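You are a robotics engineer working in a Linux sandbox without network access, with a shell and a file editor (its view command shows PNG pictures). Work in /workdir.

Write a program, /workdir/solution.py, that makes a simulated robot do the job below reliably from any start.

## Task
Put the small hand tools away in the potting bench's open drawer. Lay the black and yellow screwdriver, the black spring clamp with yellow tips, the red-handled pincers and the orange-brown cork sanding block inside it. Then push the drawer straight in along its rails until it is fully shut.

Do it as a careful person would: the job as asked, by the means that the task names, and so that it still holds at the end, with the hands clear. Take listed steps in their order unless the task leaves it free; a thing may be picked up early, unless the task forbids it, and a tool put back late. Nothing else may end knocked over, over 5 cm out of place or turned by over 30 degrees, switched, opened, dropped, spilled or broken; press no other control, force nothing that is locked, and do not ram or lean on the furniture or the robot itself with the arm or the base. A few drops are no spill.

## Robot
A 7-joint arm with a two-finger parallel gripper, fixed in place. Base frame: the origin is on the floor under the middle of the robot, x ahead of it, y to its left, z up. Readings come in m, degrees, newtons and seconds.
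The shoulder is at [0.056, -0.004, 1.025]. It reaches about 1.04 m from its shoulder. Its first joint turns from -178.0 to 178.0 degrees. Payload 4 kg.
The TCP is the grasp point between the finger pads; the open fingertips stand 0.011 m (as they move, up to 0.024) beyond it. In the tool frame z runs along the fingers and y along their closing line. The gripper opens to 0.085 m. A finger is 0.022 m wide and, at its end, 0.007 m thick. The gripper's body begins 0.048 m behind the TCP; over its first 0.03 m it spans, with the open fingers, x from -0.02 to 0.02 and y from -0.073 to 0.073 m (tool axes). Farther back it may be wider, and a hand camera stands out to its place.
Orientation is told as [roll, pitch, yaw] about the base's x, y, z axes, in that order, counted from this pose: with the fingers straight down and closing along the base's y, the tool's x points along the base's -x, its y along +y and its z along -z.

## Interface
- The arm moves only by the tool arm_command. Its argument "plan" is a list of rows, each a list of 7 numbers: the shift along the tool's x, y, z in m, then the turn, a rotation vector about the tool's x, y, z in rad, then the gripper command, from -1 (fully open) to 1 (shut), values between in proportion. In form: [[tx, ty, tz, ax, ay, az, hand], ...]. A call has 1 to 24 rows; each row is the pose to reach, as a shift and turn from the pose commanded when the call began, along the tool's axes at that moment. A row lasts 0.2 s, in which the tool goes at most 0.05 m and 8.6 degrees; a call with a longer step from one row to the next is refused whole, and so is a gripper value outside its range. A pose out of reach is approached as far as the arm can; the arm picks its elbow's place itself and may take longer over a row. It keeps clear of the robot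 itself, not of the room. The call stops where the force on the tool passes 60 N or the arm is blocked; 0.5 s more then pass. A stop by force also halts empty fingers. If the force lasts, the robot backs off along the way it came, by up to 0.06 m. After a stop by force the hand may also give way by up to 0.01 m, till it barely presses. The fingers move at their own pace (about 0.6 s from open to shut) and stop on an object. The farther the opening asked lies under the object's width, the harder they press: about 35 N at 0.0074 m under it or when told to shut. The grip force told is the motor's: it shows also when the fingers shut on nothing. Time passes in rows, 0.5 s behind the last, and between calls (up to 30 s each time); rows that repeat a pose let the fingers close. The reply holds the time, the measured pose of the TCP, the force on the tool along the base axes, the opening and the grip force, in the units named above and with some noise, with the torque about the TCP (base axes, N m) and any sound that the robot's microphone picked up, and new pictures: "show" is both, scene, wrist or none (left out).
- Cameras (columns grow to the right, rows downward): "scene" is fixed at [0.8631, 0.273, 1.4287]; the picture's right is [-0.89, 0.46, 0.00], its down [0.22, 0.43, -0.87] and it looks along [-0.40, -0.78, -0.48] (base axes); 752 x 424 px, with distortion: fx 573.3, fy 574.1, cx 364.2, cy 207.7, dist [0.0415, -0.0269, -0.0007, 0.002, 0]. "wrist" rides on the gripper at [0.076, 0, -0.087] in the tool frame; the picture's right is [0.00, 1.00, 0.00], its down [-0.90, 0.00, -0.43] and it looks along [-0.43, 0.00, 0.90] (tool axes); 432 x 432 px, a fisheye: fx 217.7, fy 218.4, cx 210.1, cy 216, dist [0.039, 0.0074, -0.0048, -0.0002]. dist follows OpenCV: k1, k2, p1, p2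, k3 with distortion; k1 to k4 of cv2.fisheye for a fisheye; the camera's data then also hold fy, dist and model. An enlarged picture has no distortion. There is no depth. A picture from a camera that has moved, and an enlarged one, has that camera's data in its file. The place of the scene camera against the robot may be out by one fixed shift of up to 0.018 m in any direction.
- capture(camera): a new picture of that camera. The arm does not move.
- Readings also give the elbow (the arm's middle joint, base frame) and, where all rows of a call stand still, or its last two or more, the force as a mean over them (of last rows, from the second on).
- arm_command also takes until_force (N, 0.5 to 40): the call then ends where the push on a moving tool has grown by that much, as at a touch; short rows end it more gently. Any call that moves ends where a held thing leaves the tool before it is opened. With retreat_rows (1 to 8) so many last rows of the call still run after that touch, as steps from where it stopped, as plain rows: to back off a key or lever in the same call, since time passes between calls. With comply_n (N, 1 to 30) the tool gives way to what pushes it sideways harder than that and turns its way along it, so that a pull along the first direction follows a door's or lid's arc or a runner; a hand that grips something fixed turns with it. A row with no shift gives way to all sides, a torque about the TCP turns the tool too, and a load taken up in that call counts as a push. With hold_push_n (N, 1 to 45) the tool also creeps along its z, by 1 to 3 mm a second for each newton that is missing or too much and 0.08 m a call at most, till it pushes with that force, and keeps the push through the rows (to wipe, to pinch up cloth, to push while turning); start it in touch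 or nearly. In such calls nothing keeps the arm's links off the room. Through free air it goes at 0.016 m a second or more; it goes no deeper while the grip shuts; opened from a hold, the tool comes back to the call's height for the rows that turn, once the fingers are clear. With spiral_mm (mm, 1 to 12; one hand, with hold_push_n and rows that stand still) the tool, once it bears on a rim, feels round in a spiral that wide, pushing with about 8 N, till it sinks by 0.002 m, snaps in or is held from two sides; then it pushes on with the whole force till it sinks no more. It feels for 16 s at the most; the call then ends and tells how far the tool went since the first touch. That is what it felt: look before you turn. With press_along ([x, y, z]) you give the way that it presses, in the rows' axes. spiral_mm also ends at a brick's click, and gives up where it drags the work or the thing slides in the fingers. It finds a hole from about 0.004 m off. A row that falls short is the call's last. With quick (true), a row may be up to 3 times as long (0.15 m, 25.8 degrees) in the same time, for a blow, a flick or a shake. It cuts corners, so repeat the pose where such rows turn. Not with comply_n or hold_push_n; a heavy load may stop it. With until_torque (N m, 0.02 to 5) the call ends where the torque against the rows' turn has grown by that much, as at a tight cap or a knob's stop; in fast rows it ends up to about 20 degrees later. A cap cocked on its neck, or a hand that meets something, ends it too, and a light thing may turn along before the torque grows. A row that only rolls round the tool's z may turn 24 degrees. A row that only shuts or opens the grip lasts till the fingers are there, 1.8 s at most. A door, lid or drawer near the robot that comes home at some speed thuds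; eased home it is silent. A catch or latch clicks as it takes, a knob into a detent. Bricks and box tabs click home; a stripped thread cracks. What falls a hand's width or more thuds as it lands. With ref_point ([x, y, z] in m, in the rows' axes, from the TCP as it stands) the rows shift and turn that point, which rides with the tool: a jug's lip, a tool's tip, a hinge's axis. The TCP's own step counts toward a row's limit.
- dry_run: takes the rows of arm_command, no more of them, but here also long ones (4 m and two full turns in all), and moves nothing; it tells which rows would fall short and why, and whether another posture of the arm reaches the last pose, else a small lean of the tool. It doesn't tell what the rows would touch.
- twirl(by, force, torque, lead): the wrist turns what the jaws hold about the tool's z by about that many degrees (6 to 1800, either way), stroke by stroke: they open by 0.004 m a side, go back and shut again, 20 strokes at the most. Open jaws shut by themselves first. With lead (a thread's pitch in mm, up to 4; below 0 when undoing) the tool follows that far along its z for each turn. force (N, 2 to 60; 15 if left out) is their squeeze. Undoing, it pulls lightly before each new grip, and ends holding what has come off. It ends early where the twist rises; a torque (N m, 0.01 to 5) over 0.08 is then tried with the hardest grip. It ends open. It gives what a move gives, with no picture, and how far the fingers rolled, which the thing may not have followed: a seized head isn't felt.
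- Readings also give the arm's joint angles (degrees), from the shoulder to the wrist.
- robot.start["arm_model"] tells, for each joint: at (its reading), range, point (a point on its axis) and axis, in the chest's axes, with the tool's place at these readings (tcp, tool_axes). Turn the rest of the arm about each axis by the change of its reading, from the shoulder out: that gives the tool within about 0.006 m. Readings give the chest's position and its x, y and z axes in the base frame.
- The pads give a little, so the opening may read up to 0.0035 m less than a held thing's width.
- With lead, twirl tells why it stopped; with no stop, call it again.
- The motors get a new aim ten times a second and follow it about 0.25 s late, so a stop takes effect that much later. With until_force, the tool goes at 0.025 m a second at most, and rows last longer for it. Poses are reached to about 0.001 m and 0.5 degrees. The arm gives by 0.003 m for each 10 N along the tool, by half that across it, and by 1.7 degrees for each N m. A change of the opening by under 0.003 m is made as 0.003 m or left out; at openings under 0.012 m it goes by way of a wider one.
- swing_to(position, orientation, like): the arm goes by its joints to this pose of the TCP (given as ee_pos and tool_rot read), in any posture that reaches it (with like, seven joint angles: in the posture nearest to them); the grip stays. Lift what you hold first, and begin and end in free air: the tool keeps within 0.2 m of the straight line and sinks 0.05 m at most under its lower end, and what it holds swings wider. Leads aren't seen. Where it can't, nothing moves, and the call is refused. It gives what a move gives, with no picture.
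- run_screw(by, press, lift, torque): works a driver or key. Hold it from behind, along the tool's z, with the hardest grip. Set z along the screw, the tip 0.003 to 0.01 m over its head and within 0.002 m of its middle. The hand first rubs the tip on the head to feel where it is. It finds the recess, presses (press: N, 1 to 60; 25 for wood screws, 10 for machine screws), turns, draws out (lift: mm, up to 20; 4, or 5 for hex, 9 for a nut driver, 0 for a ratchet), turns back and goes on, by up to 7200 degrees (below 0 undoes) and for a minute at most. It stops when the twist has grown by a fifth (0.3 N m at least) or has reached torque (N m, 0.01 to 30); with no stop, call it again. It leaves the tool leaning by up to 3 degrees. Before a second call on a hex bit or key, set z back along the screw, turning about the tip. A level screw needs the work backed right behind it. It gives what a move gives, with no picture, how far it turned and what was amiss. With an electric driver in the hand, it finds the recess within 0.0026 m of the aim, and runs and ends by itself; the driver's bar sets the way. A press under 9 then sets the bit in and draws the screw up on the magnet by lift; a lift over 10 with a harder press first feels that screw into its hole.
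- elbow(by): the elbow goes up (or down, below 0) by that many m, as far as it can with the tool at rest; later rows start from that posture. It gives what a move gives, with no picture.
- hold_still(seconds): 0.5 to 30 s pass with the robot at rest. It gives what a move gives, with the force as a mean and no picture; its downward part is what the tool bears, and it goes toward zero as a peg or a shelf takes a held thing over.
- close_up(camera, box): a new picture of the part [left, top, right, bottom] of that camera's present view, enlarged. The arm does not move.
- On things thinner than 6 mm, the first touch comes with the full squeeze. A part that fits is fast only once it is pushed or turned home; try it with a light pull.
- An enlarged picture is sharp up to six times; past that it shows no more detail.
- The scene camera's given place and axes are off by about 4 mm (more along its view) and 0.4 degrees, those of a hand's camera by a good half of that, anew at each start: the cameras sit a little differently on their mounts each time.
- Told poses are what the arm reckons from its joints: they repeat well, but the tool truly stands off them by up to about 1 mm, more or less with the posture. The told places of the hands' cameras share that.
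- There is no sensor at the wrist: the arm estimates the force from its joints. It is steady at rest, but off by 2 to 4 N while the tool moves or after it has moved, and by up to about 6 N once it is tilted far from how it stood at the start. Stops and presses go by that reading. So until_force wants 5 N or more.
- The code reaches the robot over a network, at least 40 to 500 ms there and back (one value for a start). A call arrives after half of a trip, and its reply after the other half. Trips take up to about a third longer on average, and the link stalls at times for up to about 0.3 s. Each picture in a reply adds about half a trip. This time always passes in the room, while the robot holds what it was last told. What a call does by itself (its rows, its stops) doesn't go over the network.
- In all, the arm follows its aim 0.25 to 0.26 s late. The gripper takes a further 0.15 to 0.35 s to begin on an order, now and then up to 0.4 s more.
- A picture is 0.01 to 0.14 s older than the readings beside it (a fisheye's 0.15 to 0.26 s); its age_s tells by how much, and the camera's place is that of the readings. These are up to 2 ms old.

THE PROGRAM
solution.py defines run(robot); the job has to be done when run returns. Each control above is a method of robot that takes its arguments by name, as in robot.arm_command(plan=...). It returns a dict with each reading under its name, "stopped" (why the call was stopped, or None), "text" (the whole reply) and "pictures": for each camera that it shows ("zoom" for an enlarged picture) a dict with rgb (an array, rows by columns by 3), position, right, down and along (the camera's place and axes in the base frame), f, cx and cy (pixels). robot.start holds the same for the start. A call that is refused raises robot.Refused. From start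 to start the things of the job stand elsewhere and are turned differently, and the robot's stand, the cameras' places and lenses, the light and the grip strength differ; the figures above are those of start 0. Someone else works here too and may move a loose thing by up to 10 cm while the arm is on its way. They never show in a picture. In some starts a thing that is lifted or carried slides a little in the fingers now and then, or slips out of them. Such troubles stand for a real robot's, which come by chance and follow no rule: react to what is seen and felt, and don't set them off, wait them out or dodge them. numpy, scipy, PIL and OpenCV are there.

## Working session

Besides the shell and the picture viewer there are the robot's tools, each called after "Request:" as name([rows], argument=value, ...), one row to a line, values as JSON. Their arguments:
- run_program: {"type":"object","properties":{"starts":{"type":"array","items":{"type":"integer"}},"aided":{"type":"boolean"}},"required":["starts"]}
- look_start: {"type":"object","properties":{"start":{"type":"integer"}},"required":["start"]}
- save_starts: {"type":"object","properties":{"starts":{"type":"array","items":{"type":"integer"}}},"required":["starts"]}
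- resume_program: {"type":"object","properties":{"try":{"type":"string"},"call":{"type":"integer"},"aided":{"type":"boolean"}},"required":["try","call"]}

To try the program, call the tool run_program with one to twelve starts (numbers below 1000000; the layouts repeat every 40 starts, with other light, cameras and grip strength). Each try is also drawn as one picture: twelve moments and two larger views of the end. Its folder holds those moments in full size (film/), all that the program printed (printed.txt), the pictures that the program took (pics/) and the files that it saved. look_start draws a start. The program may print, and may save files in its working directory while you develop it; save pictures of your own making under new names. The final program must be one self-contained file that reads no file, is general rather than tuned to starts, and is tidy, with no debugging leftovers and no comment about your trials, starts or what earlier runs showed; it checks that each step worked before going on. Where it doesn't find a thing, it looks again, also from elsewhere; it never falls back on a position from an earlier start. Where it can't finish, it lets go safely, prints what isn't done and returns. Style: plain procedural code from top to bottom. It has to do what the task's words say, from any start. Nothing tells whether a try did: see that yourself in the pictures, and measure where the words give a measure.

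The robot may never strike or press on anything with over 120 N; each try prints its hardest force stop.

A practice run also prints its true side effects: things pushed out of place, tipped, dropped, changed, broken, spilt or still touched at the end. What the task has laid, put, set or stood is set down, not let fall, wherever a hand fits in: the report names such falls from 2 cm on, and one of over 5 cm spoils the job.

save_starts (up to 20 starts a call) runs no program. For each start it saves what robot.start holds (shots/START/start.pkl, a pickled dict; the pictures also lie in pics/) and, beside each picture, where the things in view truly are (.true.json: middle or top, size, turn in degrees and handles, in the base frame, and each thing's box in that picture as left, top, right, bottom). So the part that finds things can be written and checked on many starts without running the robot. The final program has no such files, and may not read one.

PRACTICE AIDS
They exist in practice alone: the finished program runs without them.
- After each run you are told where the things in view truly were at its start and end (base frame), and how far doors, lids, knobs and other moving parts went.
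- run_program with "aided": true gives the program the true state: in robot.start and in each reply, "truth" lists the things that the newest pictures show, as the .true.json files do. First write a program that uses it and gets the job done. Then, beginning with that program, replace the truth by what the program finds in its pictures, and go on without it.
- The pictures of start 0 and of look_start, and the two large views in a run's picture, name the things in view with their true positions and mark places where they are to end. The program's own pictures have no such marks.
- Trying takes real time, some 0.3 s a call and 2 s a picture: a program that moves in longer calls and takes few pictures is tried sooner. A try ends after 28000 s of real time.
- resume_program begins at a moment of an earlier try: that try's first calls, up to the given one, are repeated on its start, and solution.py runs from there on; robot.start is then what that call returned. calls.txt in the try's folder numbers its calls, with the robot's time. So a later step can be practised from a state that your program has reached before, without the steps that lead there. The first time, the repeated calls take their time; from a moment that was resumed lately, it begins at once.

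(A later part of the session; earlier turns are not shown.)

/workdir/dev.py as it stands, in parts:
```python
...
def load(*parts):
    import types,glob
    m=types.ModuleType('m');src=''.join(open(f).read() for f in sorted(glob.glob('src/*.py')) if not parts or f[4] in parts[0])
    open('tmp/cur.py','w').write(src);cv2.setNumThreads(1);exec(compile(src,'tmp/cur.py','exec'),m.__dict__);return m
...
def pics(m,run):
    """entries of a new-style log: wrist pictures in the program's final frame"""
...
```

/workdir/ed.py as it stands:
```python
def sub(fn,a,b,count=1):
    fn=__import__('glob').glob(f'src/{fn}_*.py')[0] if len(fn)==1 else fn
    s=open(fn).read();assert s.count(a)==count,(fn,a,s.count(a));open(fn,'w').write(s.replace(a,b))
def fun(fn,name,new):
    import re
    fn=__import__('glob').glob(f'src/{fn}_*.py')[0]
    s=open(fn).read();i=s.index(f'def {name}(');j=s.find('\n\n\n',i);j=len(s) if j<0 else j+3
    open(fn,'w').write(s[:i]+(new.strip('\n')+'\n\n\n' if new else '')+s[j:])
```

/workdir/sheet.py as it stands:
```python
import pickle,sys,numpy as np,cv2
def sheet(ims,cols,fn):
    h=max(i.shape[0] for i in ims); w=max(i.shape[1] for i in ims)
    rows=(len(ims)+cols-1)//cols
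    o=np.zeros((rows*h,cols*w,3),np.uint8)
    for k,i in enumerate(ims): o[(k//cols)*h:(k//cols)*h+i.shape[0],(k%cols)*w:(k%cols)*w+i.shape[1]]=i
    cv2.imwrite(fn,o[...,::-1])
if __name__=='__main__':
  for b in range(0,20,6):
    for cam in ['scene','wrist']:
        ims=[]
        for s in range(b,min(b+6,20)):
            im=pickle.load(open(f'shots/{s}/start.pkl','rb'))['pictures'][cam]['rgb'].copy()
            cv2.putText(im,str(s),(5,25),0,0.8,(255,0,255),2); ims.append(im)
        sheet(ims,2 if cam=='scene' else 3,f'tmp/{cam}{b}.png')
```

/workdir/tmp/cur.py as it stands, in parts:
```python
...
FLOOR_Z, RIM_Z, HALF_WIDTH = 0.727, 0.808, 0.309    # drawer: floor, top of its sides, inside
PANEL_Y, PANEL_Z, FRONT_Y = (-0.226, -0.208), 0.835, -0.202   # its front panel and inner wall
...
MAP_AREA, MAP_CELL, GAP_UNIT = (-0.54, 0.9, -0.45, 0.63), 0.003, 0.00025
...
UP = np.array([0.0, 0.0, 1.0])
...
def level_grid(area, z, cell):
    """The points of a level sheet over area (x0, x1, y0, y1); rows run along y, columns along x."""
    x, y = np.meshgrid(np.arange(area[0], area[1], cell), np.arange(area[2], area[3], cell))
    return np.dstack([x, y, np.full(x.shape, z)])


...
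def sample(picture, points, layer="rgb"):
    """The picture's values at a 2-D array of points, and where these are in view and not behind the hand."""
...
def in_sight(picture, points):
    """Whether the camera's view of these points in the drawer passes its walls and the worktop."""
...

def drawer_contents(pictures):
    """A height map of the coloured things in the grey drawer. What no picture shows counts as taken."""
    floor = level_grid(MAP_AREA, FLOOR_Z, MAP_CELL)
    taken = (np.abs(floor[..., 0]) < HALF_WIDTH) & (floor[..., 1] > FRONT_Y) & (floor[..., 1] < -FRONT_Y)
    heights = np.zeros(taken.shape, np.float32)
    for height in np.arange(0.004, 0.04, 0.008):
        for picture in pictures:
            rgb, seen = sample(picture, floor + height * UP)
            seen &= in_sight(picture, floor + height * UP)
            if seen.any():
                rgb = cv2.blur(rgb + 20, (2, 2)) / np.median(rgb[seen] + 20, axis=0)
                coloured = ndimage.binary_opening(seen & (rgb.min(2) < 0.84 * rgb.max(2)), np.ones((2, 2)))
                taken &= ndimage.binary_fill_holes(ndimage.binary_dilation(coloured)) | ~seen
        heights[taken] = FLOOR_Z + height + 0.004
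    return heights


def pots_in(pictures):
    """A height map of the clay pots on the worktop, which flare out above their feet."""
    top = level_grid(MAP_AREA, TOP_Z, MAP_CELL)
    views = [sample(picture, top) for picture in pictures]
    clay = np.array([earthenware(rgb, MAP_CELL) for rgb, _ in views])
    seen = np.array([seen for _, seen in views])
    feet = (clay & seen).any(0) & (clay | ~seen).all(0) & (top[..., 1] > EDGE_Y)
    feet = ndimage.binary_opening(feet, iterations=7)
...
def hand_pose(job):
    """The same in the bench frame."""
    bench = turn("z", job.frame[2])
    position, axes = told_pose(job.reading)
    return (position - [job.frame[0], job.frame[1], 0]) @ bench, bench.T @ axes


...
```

```bash
cd /workdir && cat src/e_plan.py
```

```text
# ---------------------------------------------------------------- choosing grips and places

HOOK_OPENING = 0.05
PITCHES_DEG = (-40, -30, -20, -13, -6, 0, 6, 13, 20, 30, 40, 50, 60)
GOOD_GRIP = 5.0         # a grip that costs more is worth drawing the tool nearer for
PAD_OUTLINE = along_line([(-0.011, 0, -0.037), (-0.011, 0, 0), (0.011, 0, 0), (0.011, 0, -0.037)], 0.001)
SLIDE_HEIGHT = 0.045    # a tool passes under the worktop's edge this high over the drawer's floor


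def both_ways(degrees):
    return np.radians(sorted({sign * value for value in degrees for sign in (-1, 1)}))


def between_pads(axes):
    """The steepest way up that keeps a thing between the pads."""
    way = UP - axes[:, 1] * axes[2, 1]
    return way / way[2]


def make_grip(job, name, lying, room, part, style):
    """The grip of that style on a part of a lying tool, or None if it cannot be had.

    `position` and `axes` are the hand's when shut; `hold` tells the same about the tool's middle.
    While it is open, a rolled hand must stand higher by `rise`.
    """
    height = TOOLS[name].height
    flip, pitch, station, roll, play = style
    hold_axes = turn("x", roll) @ turn("z", flip) @ turn("x", np.pi) @ turn("y", pitch)
    opening = min(round(part.width + play + 0.06 * lying.gape, 3), MAX_OPENING)
    lowest, lowest_open = [(np.vstack(hand_pieces(width, 1)[:4]) @ hold_axes[2]).min()
                           for width in (part.width, opening)]
    offset = between_pads(hold_axes) * (part.tip_gap - height / 2 - lowest)
    pad = (PAD_OUTLINE + tip_reach(part.width) * UP) @ hold_axes.T + offset
    offset[0] += station + 0.06 * lying.gape * part.wedge - (pad[:, 0] + 300 * pad[:, 2] ** 2).min()
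    position = placed(offset, lying.pose, lying.ground + height / 2)
    axes = turn("z", lying.pose[2]) @ hold_axes
    strain = float(arm_strain(job, position + 0.015 * UP, axes))
    if strain > 99 or (np.vstack(hand_pieces(opening, 1)[4:]) @ axes[2]).min() + offset[2] < height / 2 + 0.012:
        return None
    rise = max(lowest - lowest_open, 0) * between_pads(axes)
    hand = np.vstack(hand_pieces(opening)) @ axes.T + position + rise
    gap = clearance(room, np.vstack([hand, hand + between_pads(axes) * (height + 0.015)]))
    if gap < 0.003:
        return None
    edge_height = 0.022 * max(-hold_axes[0, 2], 0) + part.width * abs(roll)
    looseness = part.wedge * min((edge_height / 0.0018) ** 2, 12 + 500 * edge_height)
    cost = (strain + crowding(gap) + looseness + (pitch / 0.55) ** 2 + (0.022 - play) * 200
            + (roll * part.width / height / 0.2) ** 2 + ((station - part.stations[0]) / 0.025) ** 2
            + 1.5 * job.failures.count((name, flip, pitch)))
    return Record(position=position, axes=axes, opening=opening, rise=rise, hold=(offset, hold_axes),
                  cost=cost, loose=looseness > 3, part=part, style=style)


def grips_for(job, name, lying, room, part):
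    """The possible grips on a part of a lying tool, best first; loose ones only where they are the best."""
    grips = []
    for basis in itertools.product((0, np.pi), np.radians(PITCHES_DEG), part.stations):
        variants = [make_grip(job, name, lying, room, part, (*basis, roll, play))
                    for roll in both_ways(part.roll_deg) for play in (0.022, 0.012)]
        grips += sorted(filter(None, variants), key=lambda grip: grip.cost)[:1]
    grips.sort(key=lambda grip: grip.cost)
    return [grip for grip in grips if grips[0].loose or not grip.loose][:20]


def stances_for(name, grips):
    """The ways to tilt a gripped tool about its long axis so that it barely settles when let go."""
    tool = TOOLS[name]
    body = tool_pieces(name)[1].reshape(-1, 3)
    pieces = hand_pieces(tool.lift_by.width + RELEASE_PLAY, 1)
    stances = []
    for grip, roll in itertools.product(grips, both_ways(tool.lay_roll_deg)):
        offset, axes = turn("x", roll) @ grip.hold[0], turn("x", roll) @ grip.hold[1]
        fingers, rest = [(np.vstack(part) @ axes[2]).min() + offset[2] for part in (pieces[:2], pieces[2:])]
        middle = -min((body @ turn("x", roll)[2]).min(), fingers, rest - 0.008)
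        settling = max(middle - tool.height / 2, 0)
        if settling < 0.011:
            cost = grip.cost + (settling / 0.006) ** 2 + abs(roll)
            stances.append(Record(grip=grip, offset=offset + middle * UP, axes=axes, cost=cost))
    return stances


def floor_spots(name, yaw, rooms, spots):
    """For a tool so turned, the cost of lying at each spot and how far it must slide in to get there."""
    outline = placed(tool_footprint(name), (0, 0, yaw))
    passable = clearance_over(rooms.whole, outline + (SLIDE_HEIGHT + 0.01) * UP, spots)
    entries = []
    for rows in range(0, 34, 3):
        gaps = np.vstack([np.zeros((rows, spots.shape[1])), passable[:len(spots) - rows]])
        entries.append(crowding(gaps - 0.002) + 10 * rows * MAP_CELL)
    costs = (crowding(clearance_over(rooms.floor, outline, spots)) + np.min(entries, 0)
             + np.minimum(crowding(clearance_over(rooms.bare_floor, outline, spots) + 0.006), 4))
    return costs, np.argmin(entries, 0) * 3 * MAP_CELL


def berths_for(job, name, grips, rooms):
    """The ways to lay a tool in the drawer with one of these grips, best first."""
    tool = TOOLS[name]
    opening = tool.lift_by.width + RELEASE_PLAY
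    corners, surface = np.vstack(hand_pieces(opening, 1)), np.vstack(hand_pieces(opening))
    spots = level_grid((-0.285, 0.286, -0.186, 0.06), rooms.ground, MAP_CELL)
    stances = stances_for(name, grips)
    berths = {}
    for yaw in np.radians(np.arange(-180, 180, 10)) if stances else ():
        spot_costs, slides = floor_spots(name, yaw, rooms, spots)
        free = spot_costs < 20
        places, slides = spots[free], slides[free]
        costs, hand_costs = np.full((2, len(stances), len(places)), np.inf)
        for k, stance in enumerate(stances if len(places) else ()):
            offset, axes = turn("z", yaw) @ stance.offset, turn("z", yaw) @ stance.axes
            swing = twist(job, np.zeros(3), axes) - twist(job, stance.grip.position, stance.grip.axes)
            gaps = clearance_over(rooms.whole, corners @ axes.T + offset, spots)[free]
            fits = gaps >= 0.003
            if fits.any():
                strain = arm_strain(job, places[fits] + offset + [[0 * UP], [0.19 * UP]], axes).mean(0)
                costs[k, fits], hand_costs[k, fits] = stance.cost + 0.4 * abs(swing) + strain, crowding(gaps[fits])
        costs += spot_costs[free]
        totals, best = (costs + hand_costs).min(0), (costs + hand_costs).argmin(0)
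        for i in np.argsort(totals)[:(totals < 40).sum()]:
            key = (yaw, places[i, 0] // 0.012, places[i, 1] // 0.012)
            if key not in berths:
                stance = stances[best[i]]
                berths[key] = Record(pose=np.array([*places[i, :2], yaw]), ground=rooms.ground, slide=slides[i], grip=stance.grip,
                                     position=places[i] + turn("z", yaw) @ stance.offset,
                                     axes=turn("z", yaw) @ stance.axes, cost=costs[best[i], i], rank=totals[i])
    berths = sorted(berths.values(), key=lambda berth: berth.rank)[:900]
    for berth in berths:
        hand = surface @ berth.axes.T + berth.position
        stages = [hand + [0, -berth.slide, SLIDE_HEIGHT], hand, hand + between_pads(berth.axes) * tool.height]
        berth.cost += crowding(clearance(rooms.whole, np.vstack(stages)))
        berth.outline = placed(tool_outline(name), berth.pose, rooms.ground)
        berth.fingers = np.vstack(hand_pieces(opening, 1)[:4]) @ berth.axes.T + berth.position
    return sorted((berth for berth in berths if berth.cost < 60), key=lambda berth: berth.cost)


def spread_out(berths, costs, count):
    """Indices of the cheapest berths that differ markedly from one another."""
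    chosen = {}
    for i in np.argsort(costs):
        chosen.setdefault(tuple(berths[i].pose // (0.016, 0.024, 0.3)), i)
        if len(chosen) == count:
            break
    return list(chosen.values())


def arrange(choices):
    """One berth from each list, so that the tools and the fingers that lay them keep clear of each other."""
    points = [np.array([np.vstack([b.outline, b.fingers]) for b in berths], np.float32) for berths in choices]
    blank = np.zeros(level_grid(DRAWER_AREA, 0, MAP_CELL).shape[:2], np.float32)
    beam = [([], 0.0, [np.array([berth.cost for berth in berths]) for berths in choices])]
    for index, berths in enumerate(choices):
        hindrance, grown = {}, []
        for laid, spent, costs in beam:
            for i in spread_out(berths, costs[0], 200 if index == 0 else 30):
                if i not in hindrance:
                    outline = np.round(map_cells(berths[i].outline, DRAWER_AREA)).astype(np.int32)
                    room = free_room(cv2.fillPoly(blank.copy(), [outline], FLOOR_Z + 0.03), FLOOR_Z, DRAWER_AREA)
                    hindrance[i] = [crowding(clearance(room, later)) for later in points[index + 1:]]
                grown.append((laid + [berths[i]], spent + costs[0][i], [c + h for c, h in zip(costs[1:], hindrance[i])]))
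        beam = sorted(grown, key=lambda state: state[1] + sum(costs.min() for costs in state[2]))[:30]
    return beam[0][0]


def presumed(pose, ground):
    """A sighting that stands for where a tool should be, until a picture tells better."""
    return Record(pose=pose, ground=ground, gape=0.0, quality=0.0)


def ease_of_grip(job, name, lying, room, part):
    """The least cost of a plain grip on this part of a tool that lies so."""
    styles = itertools.product((0, np.pi), both_ways((0, 13, 30)), part.stations[:1],
                               both_ways(part.roll_deg[:2]), (0.022,))
    grips = filter(None, (make_grip(job, name, lying, room, part, style) for style in styles))
    return min((grip.cost for grip in grips), default=np.inf)


def hand_on(name, hold, pose):
    """The pose of a hand that has this hold on a tool which lies so on the worktop."""
    return placed(hold[0], pose, TOP_Z + TOOLS[name].height / 2), turn("z", pose[2]) @ hold[1]


def hook_for(job, name, lying, room, end):
    """The best way to set the fingers down behind a far tool, at its middle (0) or an end (-1, 1); or None.

    A hook is told like a grip, on no part.
    """
    tool = TOOLS[name]
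    outline = tool_outline(name)
    station = tool.balance + 0.65 * end * (end * (outline[:, 0] - tool.balance)).max()
    half_width = outline[np.abs(outline[:, 0] - station) < 0.045, 1].max()
    side = np.copysign(1, wrap(bearing(job, np.r_[lying.pose[:2], 0]) - lying.pose[2]))
    hooks = []
    for lean, depth, spare in itertools.product(np.radians(range(25, 61, 7)), (0.72, 0.45), (0.022, 0.012)):
        hold_axes = hand_axes((0, side * lean), side * np.pi / 2)
        tips = np.vstack(hand_pieces(HOOK_OPENING)[:2]) @ hold_axes.T
        touch = (station, side * (half_width + depth * tool.height * np.tan(lean)), (0.5 - depth) * tool.height)
        offset = touch - tips[tips[:, 2] < tips[:, 2].min() + 1e-4].mean(0)
        position, axes = hand_on(name, (offset + [0, side * spare, 0], hold_axes), lying.pose)
        cost = arm_strain(job, position + 0.03 * UP, axes) + lean + 12 * (0.72 - depth) - 50 * spare + 6 * abs(end)
        if cost < 99 and clearance(room, np.vstack(hand_pieces(HOOK_OPENING)) @ axes.T + position + 0.006 * UP) >= 0.003:
            hooks.append(Record(position=position, axes=axes, opening=HOOK_OPENING, cost=cost, part=None,
                                hold=(offset - [0, side * 0.006, 0], hold_axes), turns=-side * end))
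    return min(hooks, key=lambda hook: hook.cost, default=None)


def pulls_for(job, grip):
    """The changes of pose toward the robot that a grip can give a tool; a hook can only push it ahead."""
    heading = bearing(job, grip.position) if grip.part else lean_and_spin(grip.axes)[1]
    if grip.part:
        pulls = itertools.product((0.02, 0.06, 0.11, 0.17, 0.24, 0.32), both_ways((0, 30, 60, 90)),
                                  both_ways((0, 20, 40, 55, 70, 90)))
    elif grip.turns:
        pulls = [(0.055 * abs(swing), swing, swing / 2) for swing in grip.turns * np.radians((20, 30, 40, 50))]
    else:
        pulls = [(distance, swing, slant + swing / 2) for distance in np.arange(0.03, 0.2, 0.02)
                 for swing in both_ways((0, 15, 30, 45)) for slant in both_ways((0, 12, 24))
                 if abs(swing) < distance / 0.12 and abs(slant) + abs(swing) / 2 < 0.7]
    return [turn("z", heading + slant) @ [-distance, 0, swing] for distance, swing, slant in pulls]


def drag_for(job, name, lying, room, grip):
    """The best way to slide a tool over the worktop with this grip or hook, to where it is easily had; or None."""
    tool = TOOLS[name]
    hand = np.vstack(hand_pieces(grip.opening)) @ grip.hold[1].T + grip.hold[0] + tool.height / 2 * UP
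    body = np.vstack([tool_footprint(name), hand])
    spine = [(tool.balance + x, 0, 0) for x in (0, -0.06, 0.06)]
    least_margin = min(placed(spine[0], lying.pose)[1] - EDGE_Y, 0.035 if tool.drag_by else 0.05)
    best, least = None, 99
    for change in pulls_for(job, grip):
        distance = np.hypot(*change[:2])
        poses = lying.pose + np.linspace(0.018 / distance, 1, 15)[:, None] * change
        margins = placed(spine, poses[-1])[:, 1] - EDGE_Y
        cost = grip.cost / 3 + 10 * distance + abs(change[2]) + 30 * max(0.06 - margins.min(), 0)
        if (cost > least or margins[0] < least_margin
                or any(arm_strain(job, *hand_on(name, grip.hold, pose)) > 99 for pose in poses[::-3])):
            continue
        gap = clearance(room, np.vstack([placed(body, pose, TOP_Z) for pose in poses]))
        if gap >= 0.003:
            after = presumed(poses[-1], TOP_Z)
            ease = ease_of_grip(job, name, after, room, tool.lift_by)
            if ease > GOOD_GRIP and tool.drag_by and not grip.part:
                ease = min(ease, GOOD_GRIP + ease_of_grip(job, name, after, room, tool.drag_by))
            cost += ease + crowding(gap) / 4
            if cost < least:
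                best, least = Record(grip=grip, after=after, cost=cost), cost
    return best


def bulky(heights):
    """The height map without things as slim as a pencil, across which a tool may lie."""
    core = cv2.blur(np.float32(heights > 0), (11, 11)) > 0.55
    return heights * ndimage.binary_propagation(core, mask=heights > 0)


def heights_without(job, names):
    """The height map of everything known, leaving out these tools."""
    others = {name: lying for name, lying in job.sightings.items() if name not in names}
    return with_tools(np.maximum(bulky(job.drawer), job.bench), others)


def drawer_rooms(job, names, ground):
    """The free room for laying a tool on this level of the drawer once these tools are out of the way."""
    stowed = {name: lying for name, lying in job.sightings.items() if lying.ground < TOP_Z and name not in names}
    return Record(ground=ground, floor=free_room(with_tools(bulky(job.drawer), stowed), ground),
                  bare_floor=free_room(job.drawer, ground), whole=free_room(heights_without(job, names), ground))


def way_to_fetch(job, name, gone):
    """The grips on a tool once the tools `gone` are away, and the drag that has to come first, if any."""
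    tool, lying = TOOLS[name], job.sightings[name]
    room = free_room(heights_without(job, [*gone, name]), lying.ground)
    grips = grips_for(job, name, lying, room, tool.lift_by)
    if lying.ground == TOP_Z and (not grips or grips[0].cost > GOOD_GRIP or grips[0].loose):
        room_round_it = free_room(heights_without(job, gone), TOP_Z)
        holds = [hook_for(job, name, lying, room_round_it, end) for end in (0, -1, 1)]
        holds += grips_for(job, name, lying, room, tool.drag_by)[:2] if tool.drag_by else []
        drags = filter(None, (drag_for(job, name, lying, room, grip) for grip in holds if grip))
        drag = min(drags, key=lambda drag: drag.cost, default=None)
        if drag and (not grips or drag.cost < grips[0].cost):
            return grips_for(job, name, drag.after, room, tool.lift_by), drag
    return grips, None


def later_berths(job, first, waiting):
    """For each tool that is still to come after the first, the berths that it could have."""
    gone, choices = [first], []
    for name in waiting:
        if name != first and name in job.sightings:
            grips, _ = way_to_fetch(job, name, gone)
            gone.append(name)
            choices.append(berths_for(job, name, grips[:12], drawer_rooms(job, gone, FLOOR_Z)))
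    return [berths for berths in choices if berths]


def choose_berth(job, name, grips, later, blocked=()):
    """The best berth that leaves room for later tools; on top of other things only if the floor is full."""
    for ground in (FLOOR_Z, FLOOR_Z + 0.016, FLOOR_Z + 0.03):
        berths = [berth for berth in berths_for(job, name, grips, drawer_rooms(job, [name], ground))
                  if all(np.linalg.norm(berth.position - other.position) > 0.025 for other in blocked)]
        if berths:
            return arrange([berths, *later])[0]
    return None
```

```bash
cd /workdir && cat src/f_move.py dev.py logov.py; cat tmp/blk.py; ls runs | tail -20; cat ev.sh lg.sh
```

```text
# ---------------------------------------------------------------- moving and looking

def told_pose(reading):
    """The measured position and axes of the hand in the base frame."""
    axes = Rotation.from_euler("xyz", reading["tool_rot"], degrees=True).as_matrix() @ turn("y", np.pi)
    return np.array(reading["ee_pos"]), axes


def hand_pose(job):
    """The same in the bench frame."""
    bench = turn("z", job.frame[2])
    position, axes = told_pose(job.reading)
    return (position - [job.frame[0], job.frame[1], 0]) @ bench, bench.T @ axes


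def angle_between(axes, other):
    return np.arccos(np.clip((np.trace(axes.T @ other) - 1) / 2, -1, 1))


def aimed_pose(job):
    """The pose from which the next rows count: the last one commanded, if the hand has got there."""
    position, axes = hand_pose(job)
    if job.aim and np.linalg.norm(job.aim[0] - position) < 0.003 and angle_between(job.aim[1], axes) < 0.02:
        return job.aim
    return position, axes


def follow(job, poses, **options):
    """Move through the poses, one a row. Tells whether the last was reached without a stop."""
    origin, basis = aimed_pose(job)
    hand = float(np.clip(1 - 2 * job.opening / MAX_OPENING, -1, 1))
    for first in range(0, len(poses), 24):
        part = poses[first:first + 24]
        plan = [[*map(float, (position - origin) @ basis),
                 *map(float, Rotation.from_matrix(basis.T @ axes).as_rotvec()), hand] for position, axes in part]
        try:
            job.reading = job.robot.arm_command(plan=plan, **options)
        except job.robot.Refused as refusal:
            print(f"A move was refused: {refusal}")
            return False
        job.aim = origin, basis = part[-1]
        position, axes = hand_pose(job)
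        if job.reading["stopped"] or np.linalg.norm(position - origin) > 0.012 or angle_between(axes, basis) > 0.06:
            job.aim = None
            return False
    return True


def straight(job, position, axes, step=0.03, **options):
    """Move along a straight line in rows of at most step."""
    origin, basis = aimed_pose(job)
    swing = Rotation.from_matrix(basis.T @ axes).as_rotvec()
    rows = int(max(np.linalg.norm(position - origin) / step, np.linalg.norm(swing) / 0.13)) + 1
    return follow(job, [(origin + (position - origin) * t, basis @ Rotation.from_rotvec(swing * t).as_matrix())
                        for t in np.arange(1, rows + 1) / rows], **options)


def set_opening(job, opening):
    job.opening = opening
    follow(job, [aimed_pose(job)])


def route(job, corners, step):
    """Rows through corners given as (x, y, z, lean x, lean y, twist), kept within the arm's length."""
    scale = np.array([1, 1, 1, 0.25, 0.25, 0.25])
    poses = []
    for point in along_line(np.array(corners) * scale, 0.005) / scale:
        axes = hand_axes(point[3:5], bearing(job, point[:3]) + point[5])
        pose = (drawn_in(job, point[:3], axes), axes)
        if not poses or np.linalg.norm(pose[0] - poses[-1][0]) > step or angle_between(axes, poses[-1][1]) > 0.115:
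            poses.append(pose)
    return poses[1:] + [pose]


def travel(job, position, axes, load=None):
    """Take the hand, with the points `load` that it carries, to a pose by the clearest short route."""
    origin, basis = aimed_pose(job)
    last_joint = np.radians(job.reading["joint angles"][6])
    start = np.r_[origin, lean_and_spin(basis)[0], last_joint + wrap(twist(job, origin, basis) - last_joint)]
    end = np.r_[position, lean_and_spin(axes)[0], twist(job, position, axes)]
    body = np.vstack(hand_pieces(MAX_OPENING) + ([] if load is None else [load]))
    room = free_room(heights_without(job, []), FLOOR_Z)
    plans = [[start, end]]
    for lift in (0, 0.03, 0.06, 0.1, 0.15, 0.2):
        z = max(start[2], end[2]) + lift
        up, down = np.r_[start[:2], z, start[3:]], np.r_[end[:2], z, end[3:]]
        plans += [[start, up, down, end], [start, up, np.r_[down[:3], up[3:]], down, end]]
        for hub in ((0.0, 0.08), (0.2, 0.08)):
            plans.append([start, up, np.r_[hub, down[2:]], down, end])
            plans.append([start, up, np.r_[hub, up[2:]], np.r_[hub, down[2:]], down, end])
    best, least = None, np.inf
    for corners in plans:
        poses = route(job, corners, 0.035 if load is None else 0.025)
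        cost = sum(0.2 + crowding(clearance(room, body @ a.T + p - 0.012 * UP) / 1.5) for p, a in poses)
        cost += sum(arm_strain(job, p, a) > 99 for p, a in poses)
        if load is not None:
            cost += 5 * sum(p[1] < EDGE_Y + 0.03 and abs(p[0]) > HALF_WIDTH - 0.05 for p, _ in poses)
        if cost < least:
            best, least = poses, cost
        if least < 0.2 * len(best) + 0.5:
            break
    return follow(job, best)


def wrist_shot(reply, reading):
    """A wrist picture as it was told, with the state of the hand."""
    position, axes = told_pose(reading)
    return Record(picture=reply["pictures"]["wrist"], position=position, axes=axes, opening=reading["gripper_width"])


def wrist_picture(job, shot):
    """A shot's picture in the bench frame, from the camera's true place and with the hand masked."""
    picture = {**shot.picture, "position": shot.picture["position"] + shot.axes @ job.camera_offset, "shot": shot}
    picture["speckle"] = speckle_of(picture["rgb"])
    picture["hand"] = hand_mask(picture, shot.position, shot.axes, round(shot.opening, 3))
    return in_frame(picture, job.frame)


def look(job):
    return wrist_picture(job, wrist_shot(job.robot.capture(camera="wrist"), job.reading))


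def viewing_axes(job, position):
    """The hand's axes for looking down from here, with its camera side toward the bench."""
    heading = np.pi / 2 + wrap(bearing(job, position) - np.pi / 2) / 2
    return hand_axes(turn("z", heading)[:2, 0] * (0.35 if position[1] < -0.1 else 0.55), heading)


def look_from(job, places):
    """A wrist picture from each of these places, the nearest first."""
    job.opening = MAX_OPENING
    here = hand_pose(job)[0]
    pictures = []
    for position in sorted(np.array(places), key=lambda place: np.linalg.norm(place - here)):
        travel(job, position, viewing_axes(job, position))
        pictures.append(look(job))
    return pictures


def swing_to(job, position, axes):
    """Go to a pose high in the free air in the arm's plainest posture, or else in the one it has."""
    target = placed(position, job.frame)
    angles = Rotation.from_matrix(turn("z", job.frame[2]) @ axes @ turn("y", np.pi)).as_euler("xyz", degrees=True)
    first_joint = np.degrees(wrap(bearing(job, position) + job.frame[2]))
    try:
        job.reading = job.robot.swing_to(position=target.tolist(), orientation=angles.tolist(),
                                         like=[float(first_joint), 10, 0, 85, 0, 65, 0])
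        job.aim = None
    except job.robot.Refused:
        travel(job, position, axes)


import pickle,json,numpy as np,cv2
from sheet import sheet
def truth(s):
    t={}
    for c in ['scene','wrist']:
        for x in json.load(open(f'shots/{s}/pics/000_{c}.true.json'))['things']: t.setdefault(x['name'],x)
    return t
def start(s): return pickle.load(open(f'shots/{s}/start.pkl','rb'))
def frame(t):
    i=t['left potting bench drawer inside']; a=np.radians(i['yaw'])
    return np.array(i['top'][:2]),a
def R2(a): return np.array([[np.cos(a),-np.sin(a)],[np.sin(a),np.cos(a)]])
def tob(fr,p): return (np.array(p)[...,:2]-fr[0])@R2(fr[1])
def project(p,P):
    d=np.asarray(P,float)-np.asarray(p['position'])
    x=d@np.asarray(p['right']);y=d@np.asarray(p['down']);z=d@np.asarray(p['along'])
    k=p.get('dist')
    if p.get('model')=='fisheye':
        r=np.hypot(x,y)+1e-12;th=np.arctan2(r,z);t2=th*th
        s=th*(1+t2*(k[0]+t2*(k[1]+t2*(k[2]+t2*k[3]))))/r;x=x*s;y=y*s
    else:
        z=np.maximum(z,1e-3);x=x/z;y=y/z
        if k is not None:
            r2=np.minimum(x*x+y*y,2);s=1+r2*(k[0]+r2*(k[1]+r2*k[4]))
            x,y=x*s+2*k[2]*x*y+k[3]*(r2+2*x*x),y*s+k[2]*(r2+2*y*y)+2*k[3]*x*y
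    return np.stack([p['cx']+p['f']*x,p['cy']+p.get('fy',p['f'])*y],-1)
def ortho(p,fr,z,u0,u1,v0,v1,res):
    u,v=np.meshgrid(np.arange(u0,u1,res),np.arange(v1,v0,-res))
    xy=np.stack([u,v],-1)@R2(fr[1]).T+fr[0]
    m=project(p,np.dstack([xy,np.full(u.shape,z)])).astype(np.float32)
    return cv2.remap(p['rgb'],m[...,0],m[...,1],cv2.INTER_CUBIC)
def grid(im,u0,u1,v0,v1,res,step=0.05):
    im=im.copy();o=im.copy()
    for u in np.arange(np.ceil(u0/step)*step,u1,step):
        x=int(round((u-u0)/res));cv2.line(o,(x,0),(x,9999),(0,255,255),1);cv2.putText(im,f'{u*100:.0f}',(x+2,12),0,0.4,(255,0,255),1)
    for v in np.arange(np.ceil(v0/step)*step,v1,step):
        y=int(round((v1-v)/res));cv2.line(o,(0,y),(9999,y),(0,255,255),1);cv2.putText(im,f'{v*100:.0f}',(2,y-2),0,0.4,(255,0,255),1)
    return cv2.addWeighted(im,0.7,o,0.3,0)
def loadpic(fn):
    p=json.load(open(fn.replace('.png','.json')));p['rgb']=cv2.imread(fn)[...,::-1].copy()
    for k in ['position','right','down','along']: p[k]=np.array(p[k])
    return p
def plane(p,o,e1,e2,u0,u1,v0,v1,res):
    u,v=np.meshgrid(np.arange(u0,u1,res),np.arange(v1,v0,-res))
    m=project(p,np.asarray(o)+u[...,None]*e1+v[...,None]*e2).astype(np.float32)
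    return cv2.remap(p['rgb'],m[...,0],m[...,1],cv2.INTER_CUBIC)
def inbench(p,fr):
    M=np.eye(3);M[:2,:2]=R2(fr[1]);q=dict(p)
    q['position']=(np.asarray(p['position'])-np.r_[fr[0],0])@M
    for k in ['right','down','along']: q[k]=np.asarray(p[k])@M
    return q
def wire(im,p,b,sc=1,col=(255,0,0)):
    import itertools
    C=np.array(list(itertools.product(b[0:2],b[2:4],b[4:6])))
    for i in range(8):
        for j in [1,2,4]:
            if not i&j:
                q=(project(p,np.linspace(C[i],C[i|j],30))+0.5)*sc-0.5
                cv2.polylines(im,[np.round(q*8).astype(np.int32)],False,col,1,cv2.LINE_AA,3)
NAMES={'screwdriver':('cross-head screwdriver',0),'spring clamp':('spring clamp',-0.0215),'pincers':('pincers',-0.005),'sanding block':('sanding block',0)}
def toolpose(t,fr,n):
    tn,off=NAMES[n];x=t[tn];y=np.radians(x['yaw'])-fr[1];y=(y+np.pi)%(2*np.pi)-np.pi
    return np.r_[tob(fr,x['centre'])+off*np.array([-np.sin(y),np.cos(y)]),y]
def load(*parts):
    import types,glob
    m=types.ModuleType('m');src=''.join(open(f).read() for f in sorted(glob.glob('src/*.py')) if not parts or f[4] in parts[0])
    open('tmp/cur.py','w').write(src);cv2.setNumThreads(1);exec(compile(src,'tmp/cur.py','exec'),m.__dict__);return m
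def entries(m,pattern='runs/00[78]*/log.pkl'):
    """wrist pictures in the true bench frame with the true lying tools"""
    import glob
    from scipy.spatial.transform import Rotation
    for f in sorted(glob.glob(pattern)):
        L=pickle.load(open(f,'rb'));fr=frame(L[0]['truth']);F=np.r_[fr[0],fr[1]]
        off=m.camera_offset([m.wrist_shot(e,e['reading']) for e in L[:5]])
        for e in L[1:]:
            if 'wrist' not in e['pictures']: continue
            job=m.Record(frame=F,reading=e['reading'],camera_offset=off)
            p=m.wrist_picture(job,m.wrist_shot(e,e['reading']));ly={};held=None
            for n,(tn,_) in NAMES.items():
                t=e['truth'][tn];g=t['centre'][2]-m.TOOLS[n].height/2
                for G in (m.TOP_Z,m.FLOOR_Z):
                    if abs(g-G)<0.006: ly[n]=m.Record(pose=toolpose(e['truth'],fr,n),ground=G,fresh=tn in e['fresh'])
                if n not in ly: held=n
            yield m.Record(run=f.split('/')[1],n=e['n'],who=e['who'],pic=p,lying=ly,held=held,job=job,e=e,fr=fr)
def overlay(m,im,p,n,pose,G,col,sc=1):
    one=np.zeros(im.shape[:2],np.uint8)
    for k in m.tool_pieces(n)[1]:
        u,v,ok=m.project(p,m.placed(k,pose,G+m.TOOLS[n].height/2));m.fill_hull(one,(np.c_[u,v]+0.5)*sc-0.5,1)
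    cv2.drawContours(im,cv2.findContours(one,cv2.RETR_LIST,1)[0],-1,col,1)
def crop(m,p,n,marks,G,half=60,sc=2,rgb=None):
    im=cv2.resize(p['rgb'] if rgb is None else rgb,None,fx=sc,fy=sc,interpolation=cv2.INTER_CUBIC)
    for pose,col in marks: overlay(m,im,p,n,pose,G,col,sc)
    u,v,_=m.project(p,np.r_[marks[0][0][:2],G]);im=np.pad(im,((half*sc,)*2,(half*sc,)*2,(0,0)))
    u,v=int(np.clip(u,0,431)*sc),int(np.clip(v,0,431)*sc)
    return im[v:v+2*half*sc,u:u+2*half*sc].copy()
def pics(m,run):
    """entries of a new-style log: wrist pictures in the program's final frame"""
    L=pickle.load(open(f'runs/{run}/log.pkl','rb'));F=L[-1]['frame'];fr=(F[:2],F[2])
    off=m.camera_offset([m.wrist_shot(e,e['reading']) for e in L if 'survey' in e['who']][:4])
    for e in L[1:]:
        if 'wrist' in e['pictures']:
            job=m.Record(frame=F,reading=e['reading'],camera_offset=off)
            yield m.Record(run=run,n=e['n'],who=e['who'],get=lambda e=e,job=job:m.wrist_picture(job,m.wrist_shot(e,e['reading'])),job=job,e=e,fr=fr)


# ======== development overlay: logging
import pickle as _pk, sys as _sys
_T={};_L=[];_J=[];_OUT=[]
np.set_printoptions(precision=3,suppress=True,linewidth=200)
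def _p(*a): _OUT.append(' '.join(str(x) for x in a))
_N={'screwdriver':('cross-head screwdriver',0),'spring clamp':('spring clamp',-0.0215),'pincers':('pincers',-0.005),'sanding block':('sanding block',0)}
def _true(job,n):
    tn,off=_N[n];x=_T[tn];y=wrap(np.radians(x['yaw'])-job.frame[2])
    c=(np.array(x['centre'])-[*job.frame[:2],0])@turn('z',job.frame[2])
    return np.r_[c[:2]+off*np.array([-np.sin(y),np.cos(y)]),y],c[2],x['tilt']
class _Rob:
    def __init__(s,r):
        s.r=r;s.start=r.start;s.Refused=r.Refused;s.n=0;s.last=r.start;s.note('start',r.start,[])
    def note(s,k,rep,who):
        for t in rep.get('truth',[]): _T[t['name']]=t
        if 'ee_pos' in rep: s.last=rep
        if rep['pictures']: _L.append(dict(n=s.n,who=who,pictures=rep['pictures'],truth=dict(_T),fresh=[t['name'] for t in rep.get('truth',[])],reading={a:s.last[a] for a in ('ee_pos','tool_rot','gripper_width')},frame=getattr(_J[0],'frame',None) if _J else None))
    def __getattr__(s,k):
        def f(**kw):
            rep=getattr(s.r,k)(**kw);s.n+=1;who=[];fr=_sys._getframe(1)
            while fr and fr.f_code.co_name!='run':
                if fr.f_code.co_name not in('follow','_w','<listcomp>'): who.append(fr.f_code.co_name+(':'+fr.f_locals['name'] if isinstance(fr.f_locals.get('name'),str) else ''))
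                fr=fr.f_back
            s.note(k,rep,who)
            if 'ee_pos' in rep and _J:
                j=_J[0];p=(np.array(rep['ee_pos'])-[*j.frame[:2],0])@turn('z',j.frame[2])
                extra=[l for l in rep['text'].split('\n') if l.split(':')[0] not in('clock','ee_pos','tool_rot','ft_force','moment','gripper_width','grasp_force','joint angles','elbow','chest position','chest axes','mean force') and 'joints allow' not in l]
                _p(s.n,rep['clock'],'<'.join(who[:3]),np.round(p*1000,1),'F',rep['ft_force'],'w',rep['gripper_width'],rep['grasp_force'],np.round(rep['joint angles']).astype(int),*(['!!',*extra] if extra else []))
            return rep
        return f
def _trace(n,show):
    f=globals()[n]
    def _w(*a,**k):
        if a and hasattr(a[0],'robot') and not _J: _J.append(a[0])
        r=f(*a,**k);m=show(r,*a)
        if m: _p('   #',n,*m)
        return r
    globals()[n]=_w
_deg=lambda p:np.r_[p[0]*1000,p[1]*1000,np.degrees(p[2])].round(1)
_trace('set_frame',lambda r,j,f:None)
_trace('choose_berth',lambda r,j,n,*a:[n,r and (_deg(r.pose),'g%.3f slide %.3f cost %.1f grip %.1f'%(r.ground,r.slide,r.cost,r.grip.cost),np.array(r.grip.style)*[57.3,57.3,1000,57.3,1000],np.degrees(lean_and_spin(r.axes)[0]).round())])
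for _n in ('rake_nearer','drag_nearer'): _trace(_n,lambda r,j,n,k:[n,k.grip.part and np.array(k.grip.style)*[57.3,57.3,1000,57.3,1000],'cost %.1f'%k.cost,'want',_deg(k.after.pose),'got',n in j.sightings and _deg(j.sightings[n].pose)])
_trace('pick_up',lambda r,j,n,g:[n,bool(r)])
_trace('put_back',lambda r,j,n,g:[n])
_trace('lay_down',lambda r,j,n,*a:[n,r])
def _err(j,n,l):
    if _N[n][0] not in _T: return ''
    p,z,t=_true(j,n);d=l.pose-p;k=TOOLS[n].symmetry
    return 'err%s%s'%(_deg(np.r_[(d@turn('z',p[2]))[:2],wrap(d[2]*k)/k]),'' if abs(z-l.ground-TOOLS[n].height/2)<0.004 else ' Z%.3f tilt%d'%(z,t))
def _sh(r,j,*a):
    w=a[2] if len(a)>2 else None
    return [f"[{n[:4]} {_deg(l.pose)} {'T' if l.ground==TOP_Z else 'D'} {getattr(l,'score',0):.2f}/{getattr(l,'shown',0):.2f} {_err(j,n,l)}{' gape%.2f'%l.gape if l.gape else ''}]" for n,l in j.sightings.items() if w in (None,n) and (len(a)<2 or l.ground==a[1])] or ['LOST']
for _n in ('survey','follow_tools'): _trace(_n,_sh)
_trace('find_missing',lambda r,j,p:p and _sh(r,j))
def _fe(j):
    i=_T.get('left potting bench drawer inside')
    return i and _deg(j.frame-np.array([*i['top'][:2],np.radians(i['yaw'])]))
_trace('refine_frame',lambda r,j,s:[r,'err',_fe(j),'cam',j.camera_offset*1000])
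_trace('fit_bench',lambda r,*a:[_deg(r[0]),round(r[1],2)])
_trace('shut_drawer',lambda r,j:[r,pushing_pose(0.3,0.68)[0]])
def _held(job,name):
    job.robot.capture(camera='wrist')
    if _N[name][0] in _T:
        t=_T[_N[name][0]];p,a=told_pose(job.reading);_p('   # held',name,((np.array(t['centre'])-p)@a*1000).round(),'tilt',t['tilt'])
#EXTRA
_run=run
def run(robot):
    try: _run(_Rob(robot))
    finally:
        open('log.txt','w').write('\n'.join(_OUT)+'\n');_pk.dump(_L,open('log.pkl','wb'))
from dev import *
m=load()
D=pickle.load(open('tmp/all.pkl','rb'))
def pic(d):
    job=m.Record(frame=d['F'],reading=d['reading'],camera_offset=d['off'])
    return m.wrist_picture(job,m.wrist_shot({'pictures':{'wrist':d['picture']}},d['reading']))
N='sanding block'
020_start11
020_start12
020_start14
020_start19
020_start7
020_start9
021_start0
021_start15
021_start19
021_start23
021_start26
021_start6
022_start16
022_start17
022_start18
022_start21
022_start22
022_start24
022_start25
022_start27
# events only
for r in "$@"; do echo "== $r"; sh lg.sh $r 200 | grep -E 'False|_nearer|put_back|left the tool|LOST|find_missing|Z0\.|g0\.7[4-9]|cost [1-9][0-9]\.|!!' | grep -v -E 'lay_down.*row 1[4-6]: FORCE|push_on.*FORCE' | cut -c1-190; done
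# brief log: comment lines and stops only
grep -E '^   #|!!' $1/log.txt | sed -e 's/stopped in row/row/; s/the force on the tool changed by as much as was asked.*/FORCE/; s/; the commanded pose.*//; s/array//g; s/  */ /g' | cut -c1-${2:-170}
```

```bash
cd /workdir && cat > tmp/gl.py <<'E'
from dev import *
import glob
m=load()
ims=[]
for run in ['022_start16','021_start19','022_start17','022_start24']:
    P=[d for d in pics(m,run) if 'look_from' in d.who]
    P=[d for d in P if abs(m.hand_pose(d.job)[0][2]-1.06)<0.01]
    print(run,len(P))
    for k in ([0,1,2,3] if '16' in run else [0,1]):
        p=P[k].get()
        g=m.level_grid((-0.33,0.33,-0.23,0.11),m.FLOOR_Z+0.012,0.0015)[::-1]
        rgb,seen=m.sample(p,g);seen&=m.in_sight(p,g)
        print(np.median(rgb[seen],0),np.percentile(rgb[seen].min(1),[90,97,99.5]))
        ims.append((rgb*(0.5+0.5*seen[...,None])).astype(np.uint8))
rows=[np.hstack(ims[i:i+2]) for i in range(0,len(ims),2)]
cv2.imwrite('tmp/o.png',np.vstack(rows)[...,::-1])
E
python3 - < tmp/gl.py
```

```text
022_start16 12
[154. 154. 155.] [189. 197. 202.]
[134. 134. 133.] [163. 176. 181.]
[140. 140. 140.] [171. 185. 191.]
[152. 153. 153.] [189. 197. 232.]
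021_start19 10
[222. 219. 223.] [253. 255. 255.]
[212. 210. 213.] [252. 254. 255.]
022_start17 10
[130. 140. 149.] [156. 167. 171.]
[128. 138. 147.] [157. 163. 175.]
022_start24 10
[163. 162. 163.] [195. 209. 215.]
[159. 158. 158.] [193. 199. 204.]
```

View /workdir/tmp/o.png

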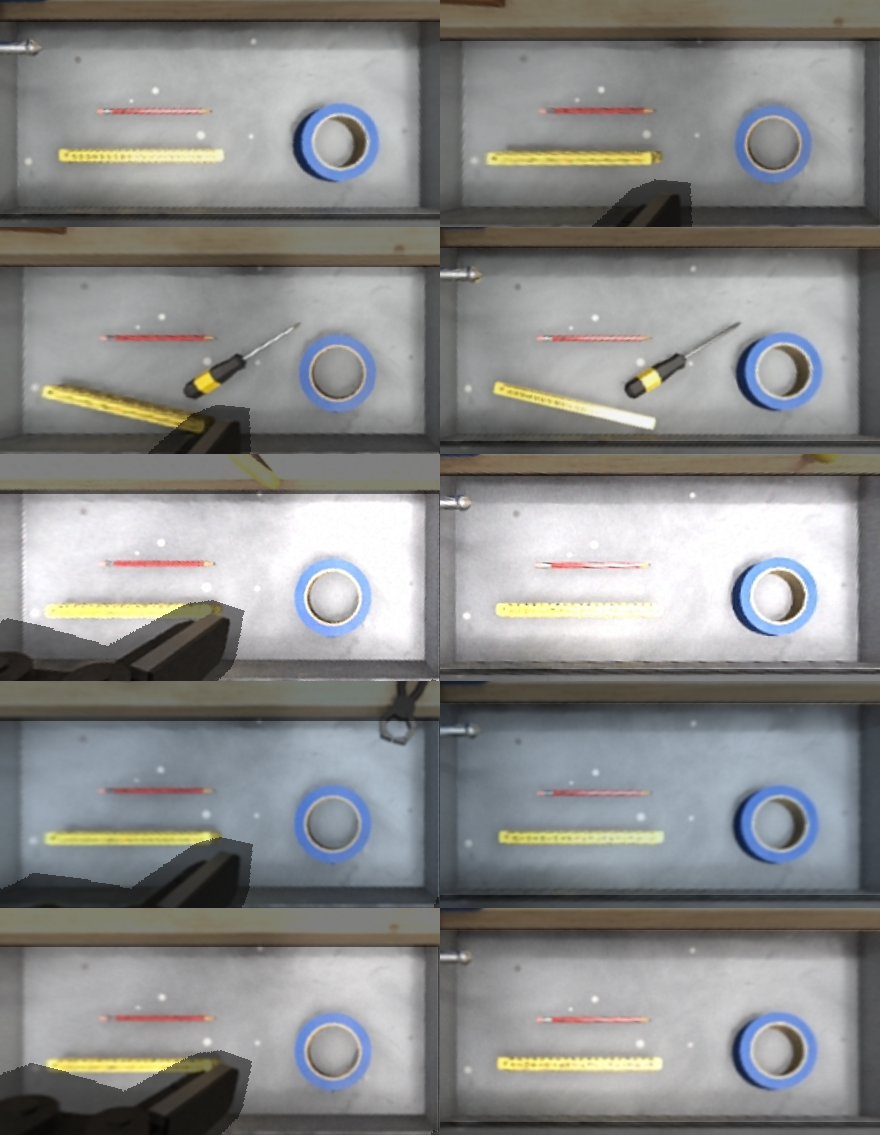

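```bash
cd /workdir && cp -r src tmp/src_022 && cat > tmp/e1.py <<'E'
from ed import *
fun('d','drawer_contents','''def drawer_contents(pictures):
    """A height map of the coloured things in the grey drawer.

    What no picture shows counts as taken. Glare hides colour, so it counts as floor only where all pictures have it.
    """
    floor = level_grid(MAP_AREA, FLOOR_Z, MAP_CELL)
    taken = (np.abs(floor[..., 0]) < HALF_WIDTH) & (floor[..., 1] > FRONT_Y) & (floor[..., 1] < -FRONT_Y)
    heights = np.zeros(taken.shape, np.float32)
    for height in np.arange(0.004, 0.04, 0.008):
        bright_floor = np.ones_like(taken)
        for picture in pictures:
            rgb, seen = sample(picture, floor + height * UP)
            seen &= in_sight(picture, floor + height * UP)
            if seen.any():
                relative = cv2.blur(rgb + 20, (2, 2)) / np.median(rgb[seen] + 20, axis=0)
                coloured = ndimage.binary_opening(seen & (relative.min(2) < 0.84 * relative.max(2)), np.ones((2, 2)))
                glare = seen & ((rgb.max(2) > 248) | (relative.max(2) > 1.38))
                things = ndimage.binary_fill_holes(ndimage.binary_dilation(coloured))
                taken &= things | glare | ~seen
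                bright_floor &= glare & ~things
        taken &= ~bright_floor
        heights[taken] = FLOOR_Z + height + 0.004
    return heights
''')
sub('e','''if all(np.linalg.norm(berth.position - other.position) > 0.025 for other in blocked)]''',
 '''if all(np.linalg.norm(berth.position - other.position) > 0.025
                         and np.linalg.norm(berth.pose[:2] - other.pose[:2]) > 0.025 for other in blocked)]''')
E
python3 - < tmp/e1.py
cat > tmp/gl2.py <<'E'
from dev import *
import glob,types
m=load()
old=types.ModuleType('o');exec(''.join(open(f).read() for f in sorted(glob.glob('tmp/src_022/*.py'))),old.__dict__)
ims=[]
for run in sorted(glob.glob('runs/02[12]*')):
    run=run[5:]
    P=[d for d in pics(m,run) if 'look_from' in d.who]
    P=[d for d in P if abs(m.hand_pose(d.job)[0][2]-1.06)<0.01]
    for k in ([0,2] if run[-2:] in('16','19') else [0]):
        p=[P[k].get(),P[k+1].get()]
        a,b=old.drawer_contents(p),m.drawer_contents(p)
        im=np.dstack([np.clip((x-m.FLOOR_Z+0.02)/0.06,0,1)*255 for x in (b,a,a)]).astype(np.uint8)
        im=im[73:170,70:290][::-1].copy();cv2.putText(im,run[-2:]+' %d'%k,(2,90),0,0.35,(255,255,0),1)
        ims.append(im)
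rows=[np.hstack(ims[i:i+4]) for i in range(0,len(ims),4)]
cv2.imwrite('tmp/o.png',cv2.resize(np.vstack(rows)[...,::-1],None,fx=1.3,fy=1.3))
E
python3 - < tmp/gl2.py
```

```text
(no output)
```

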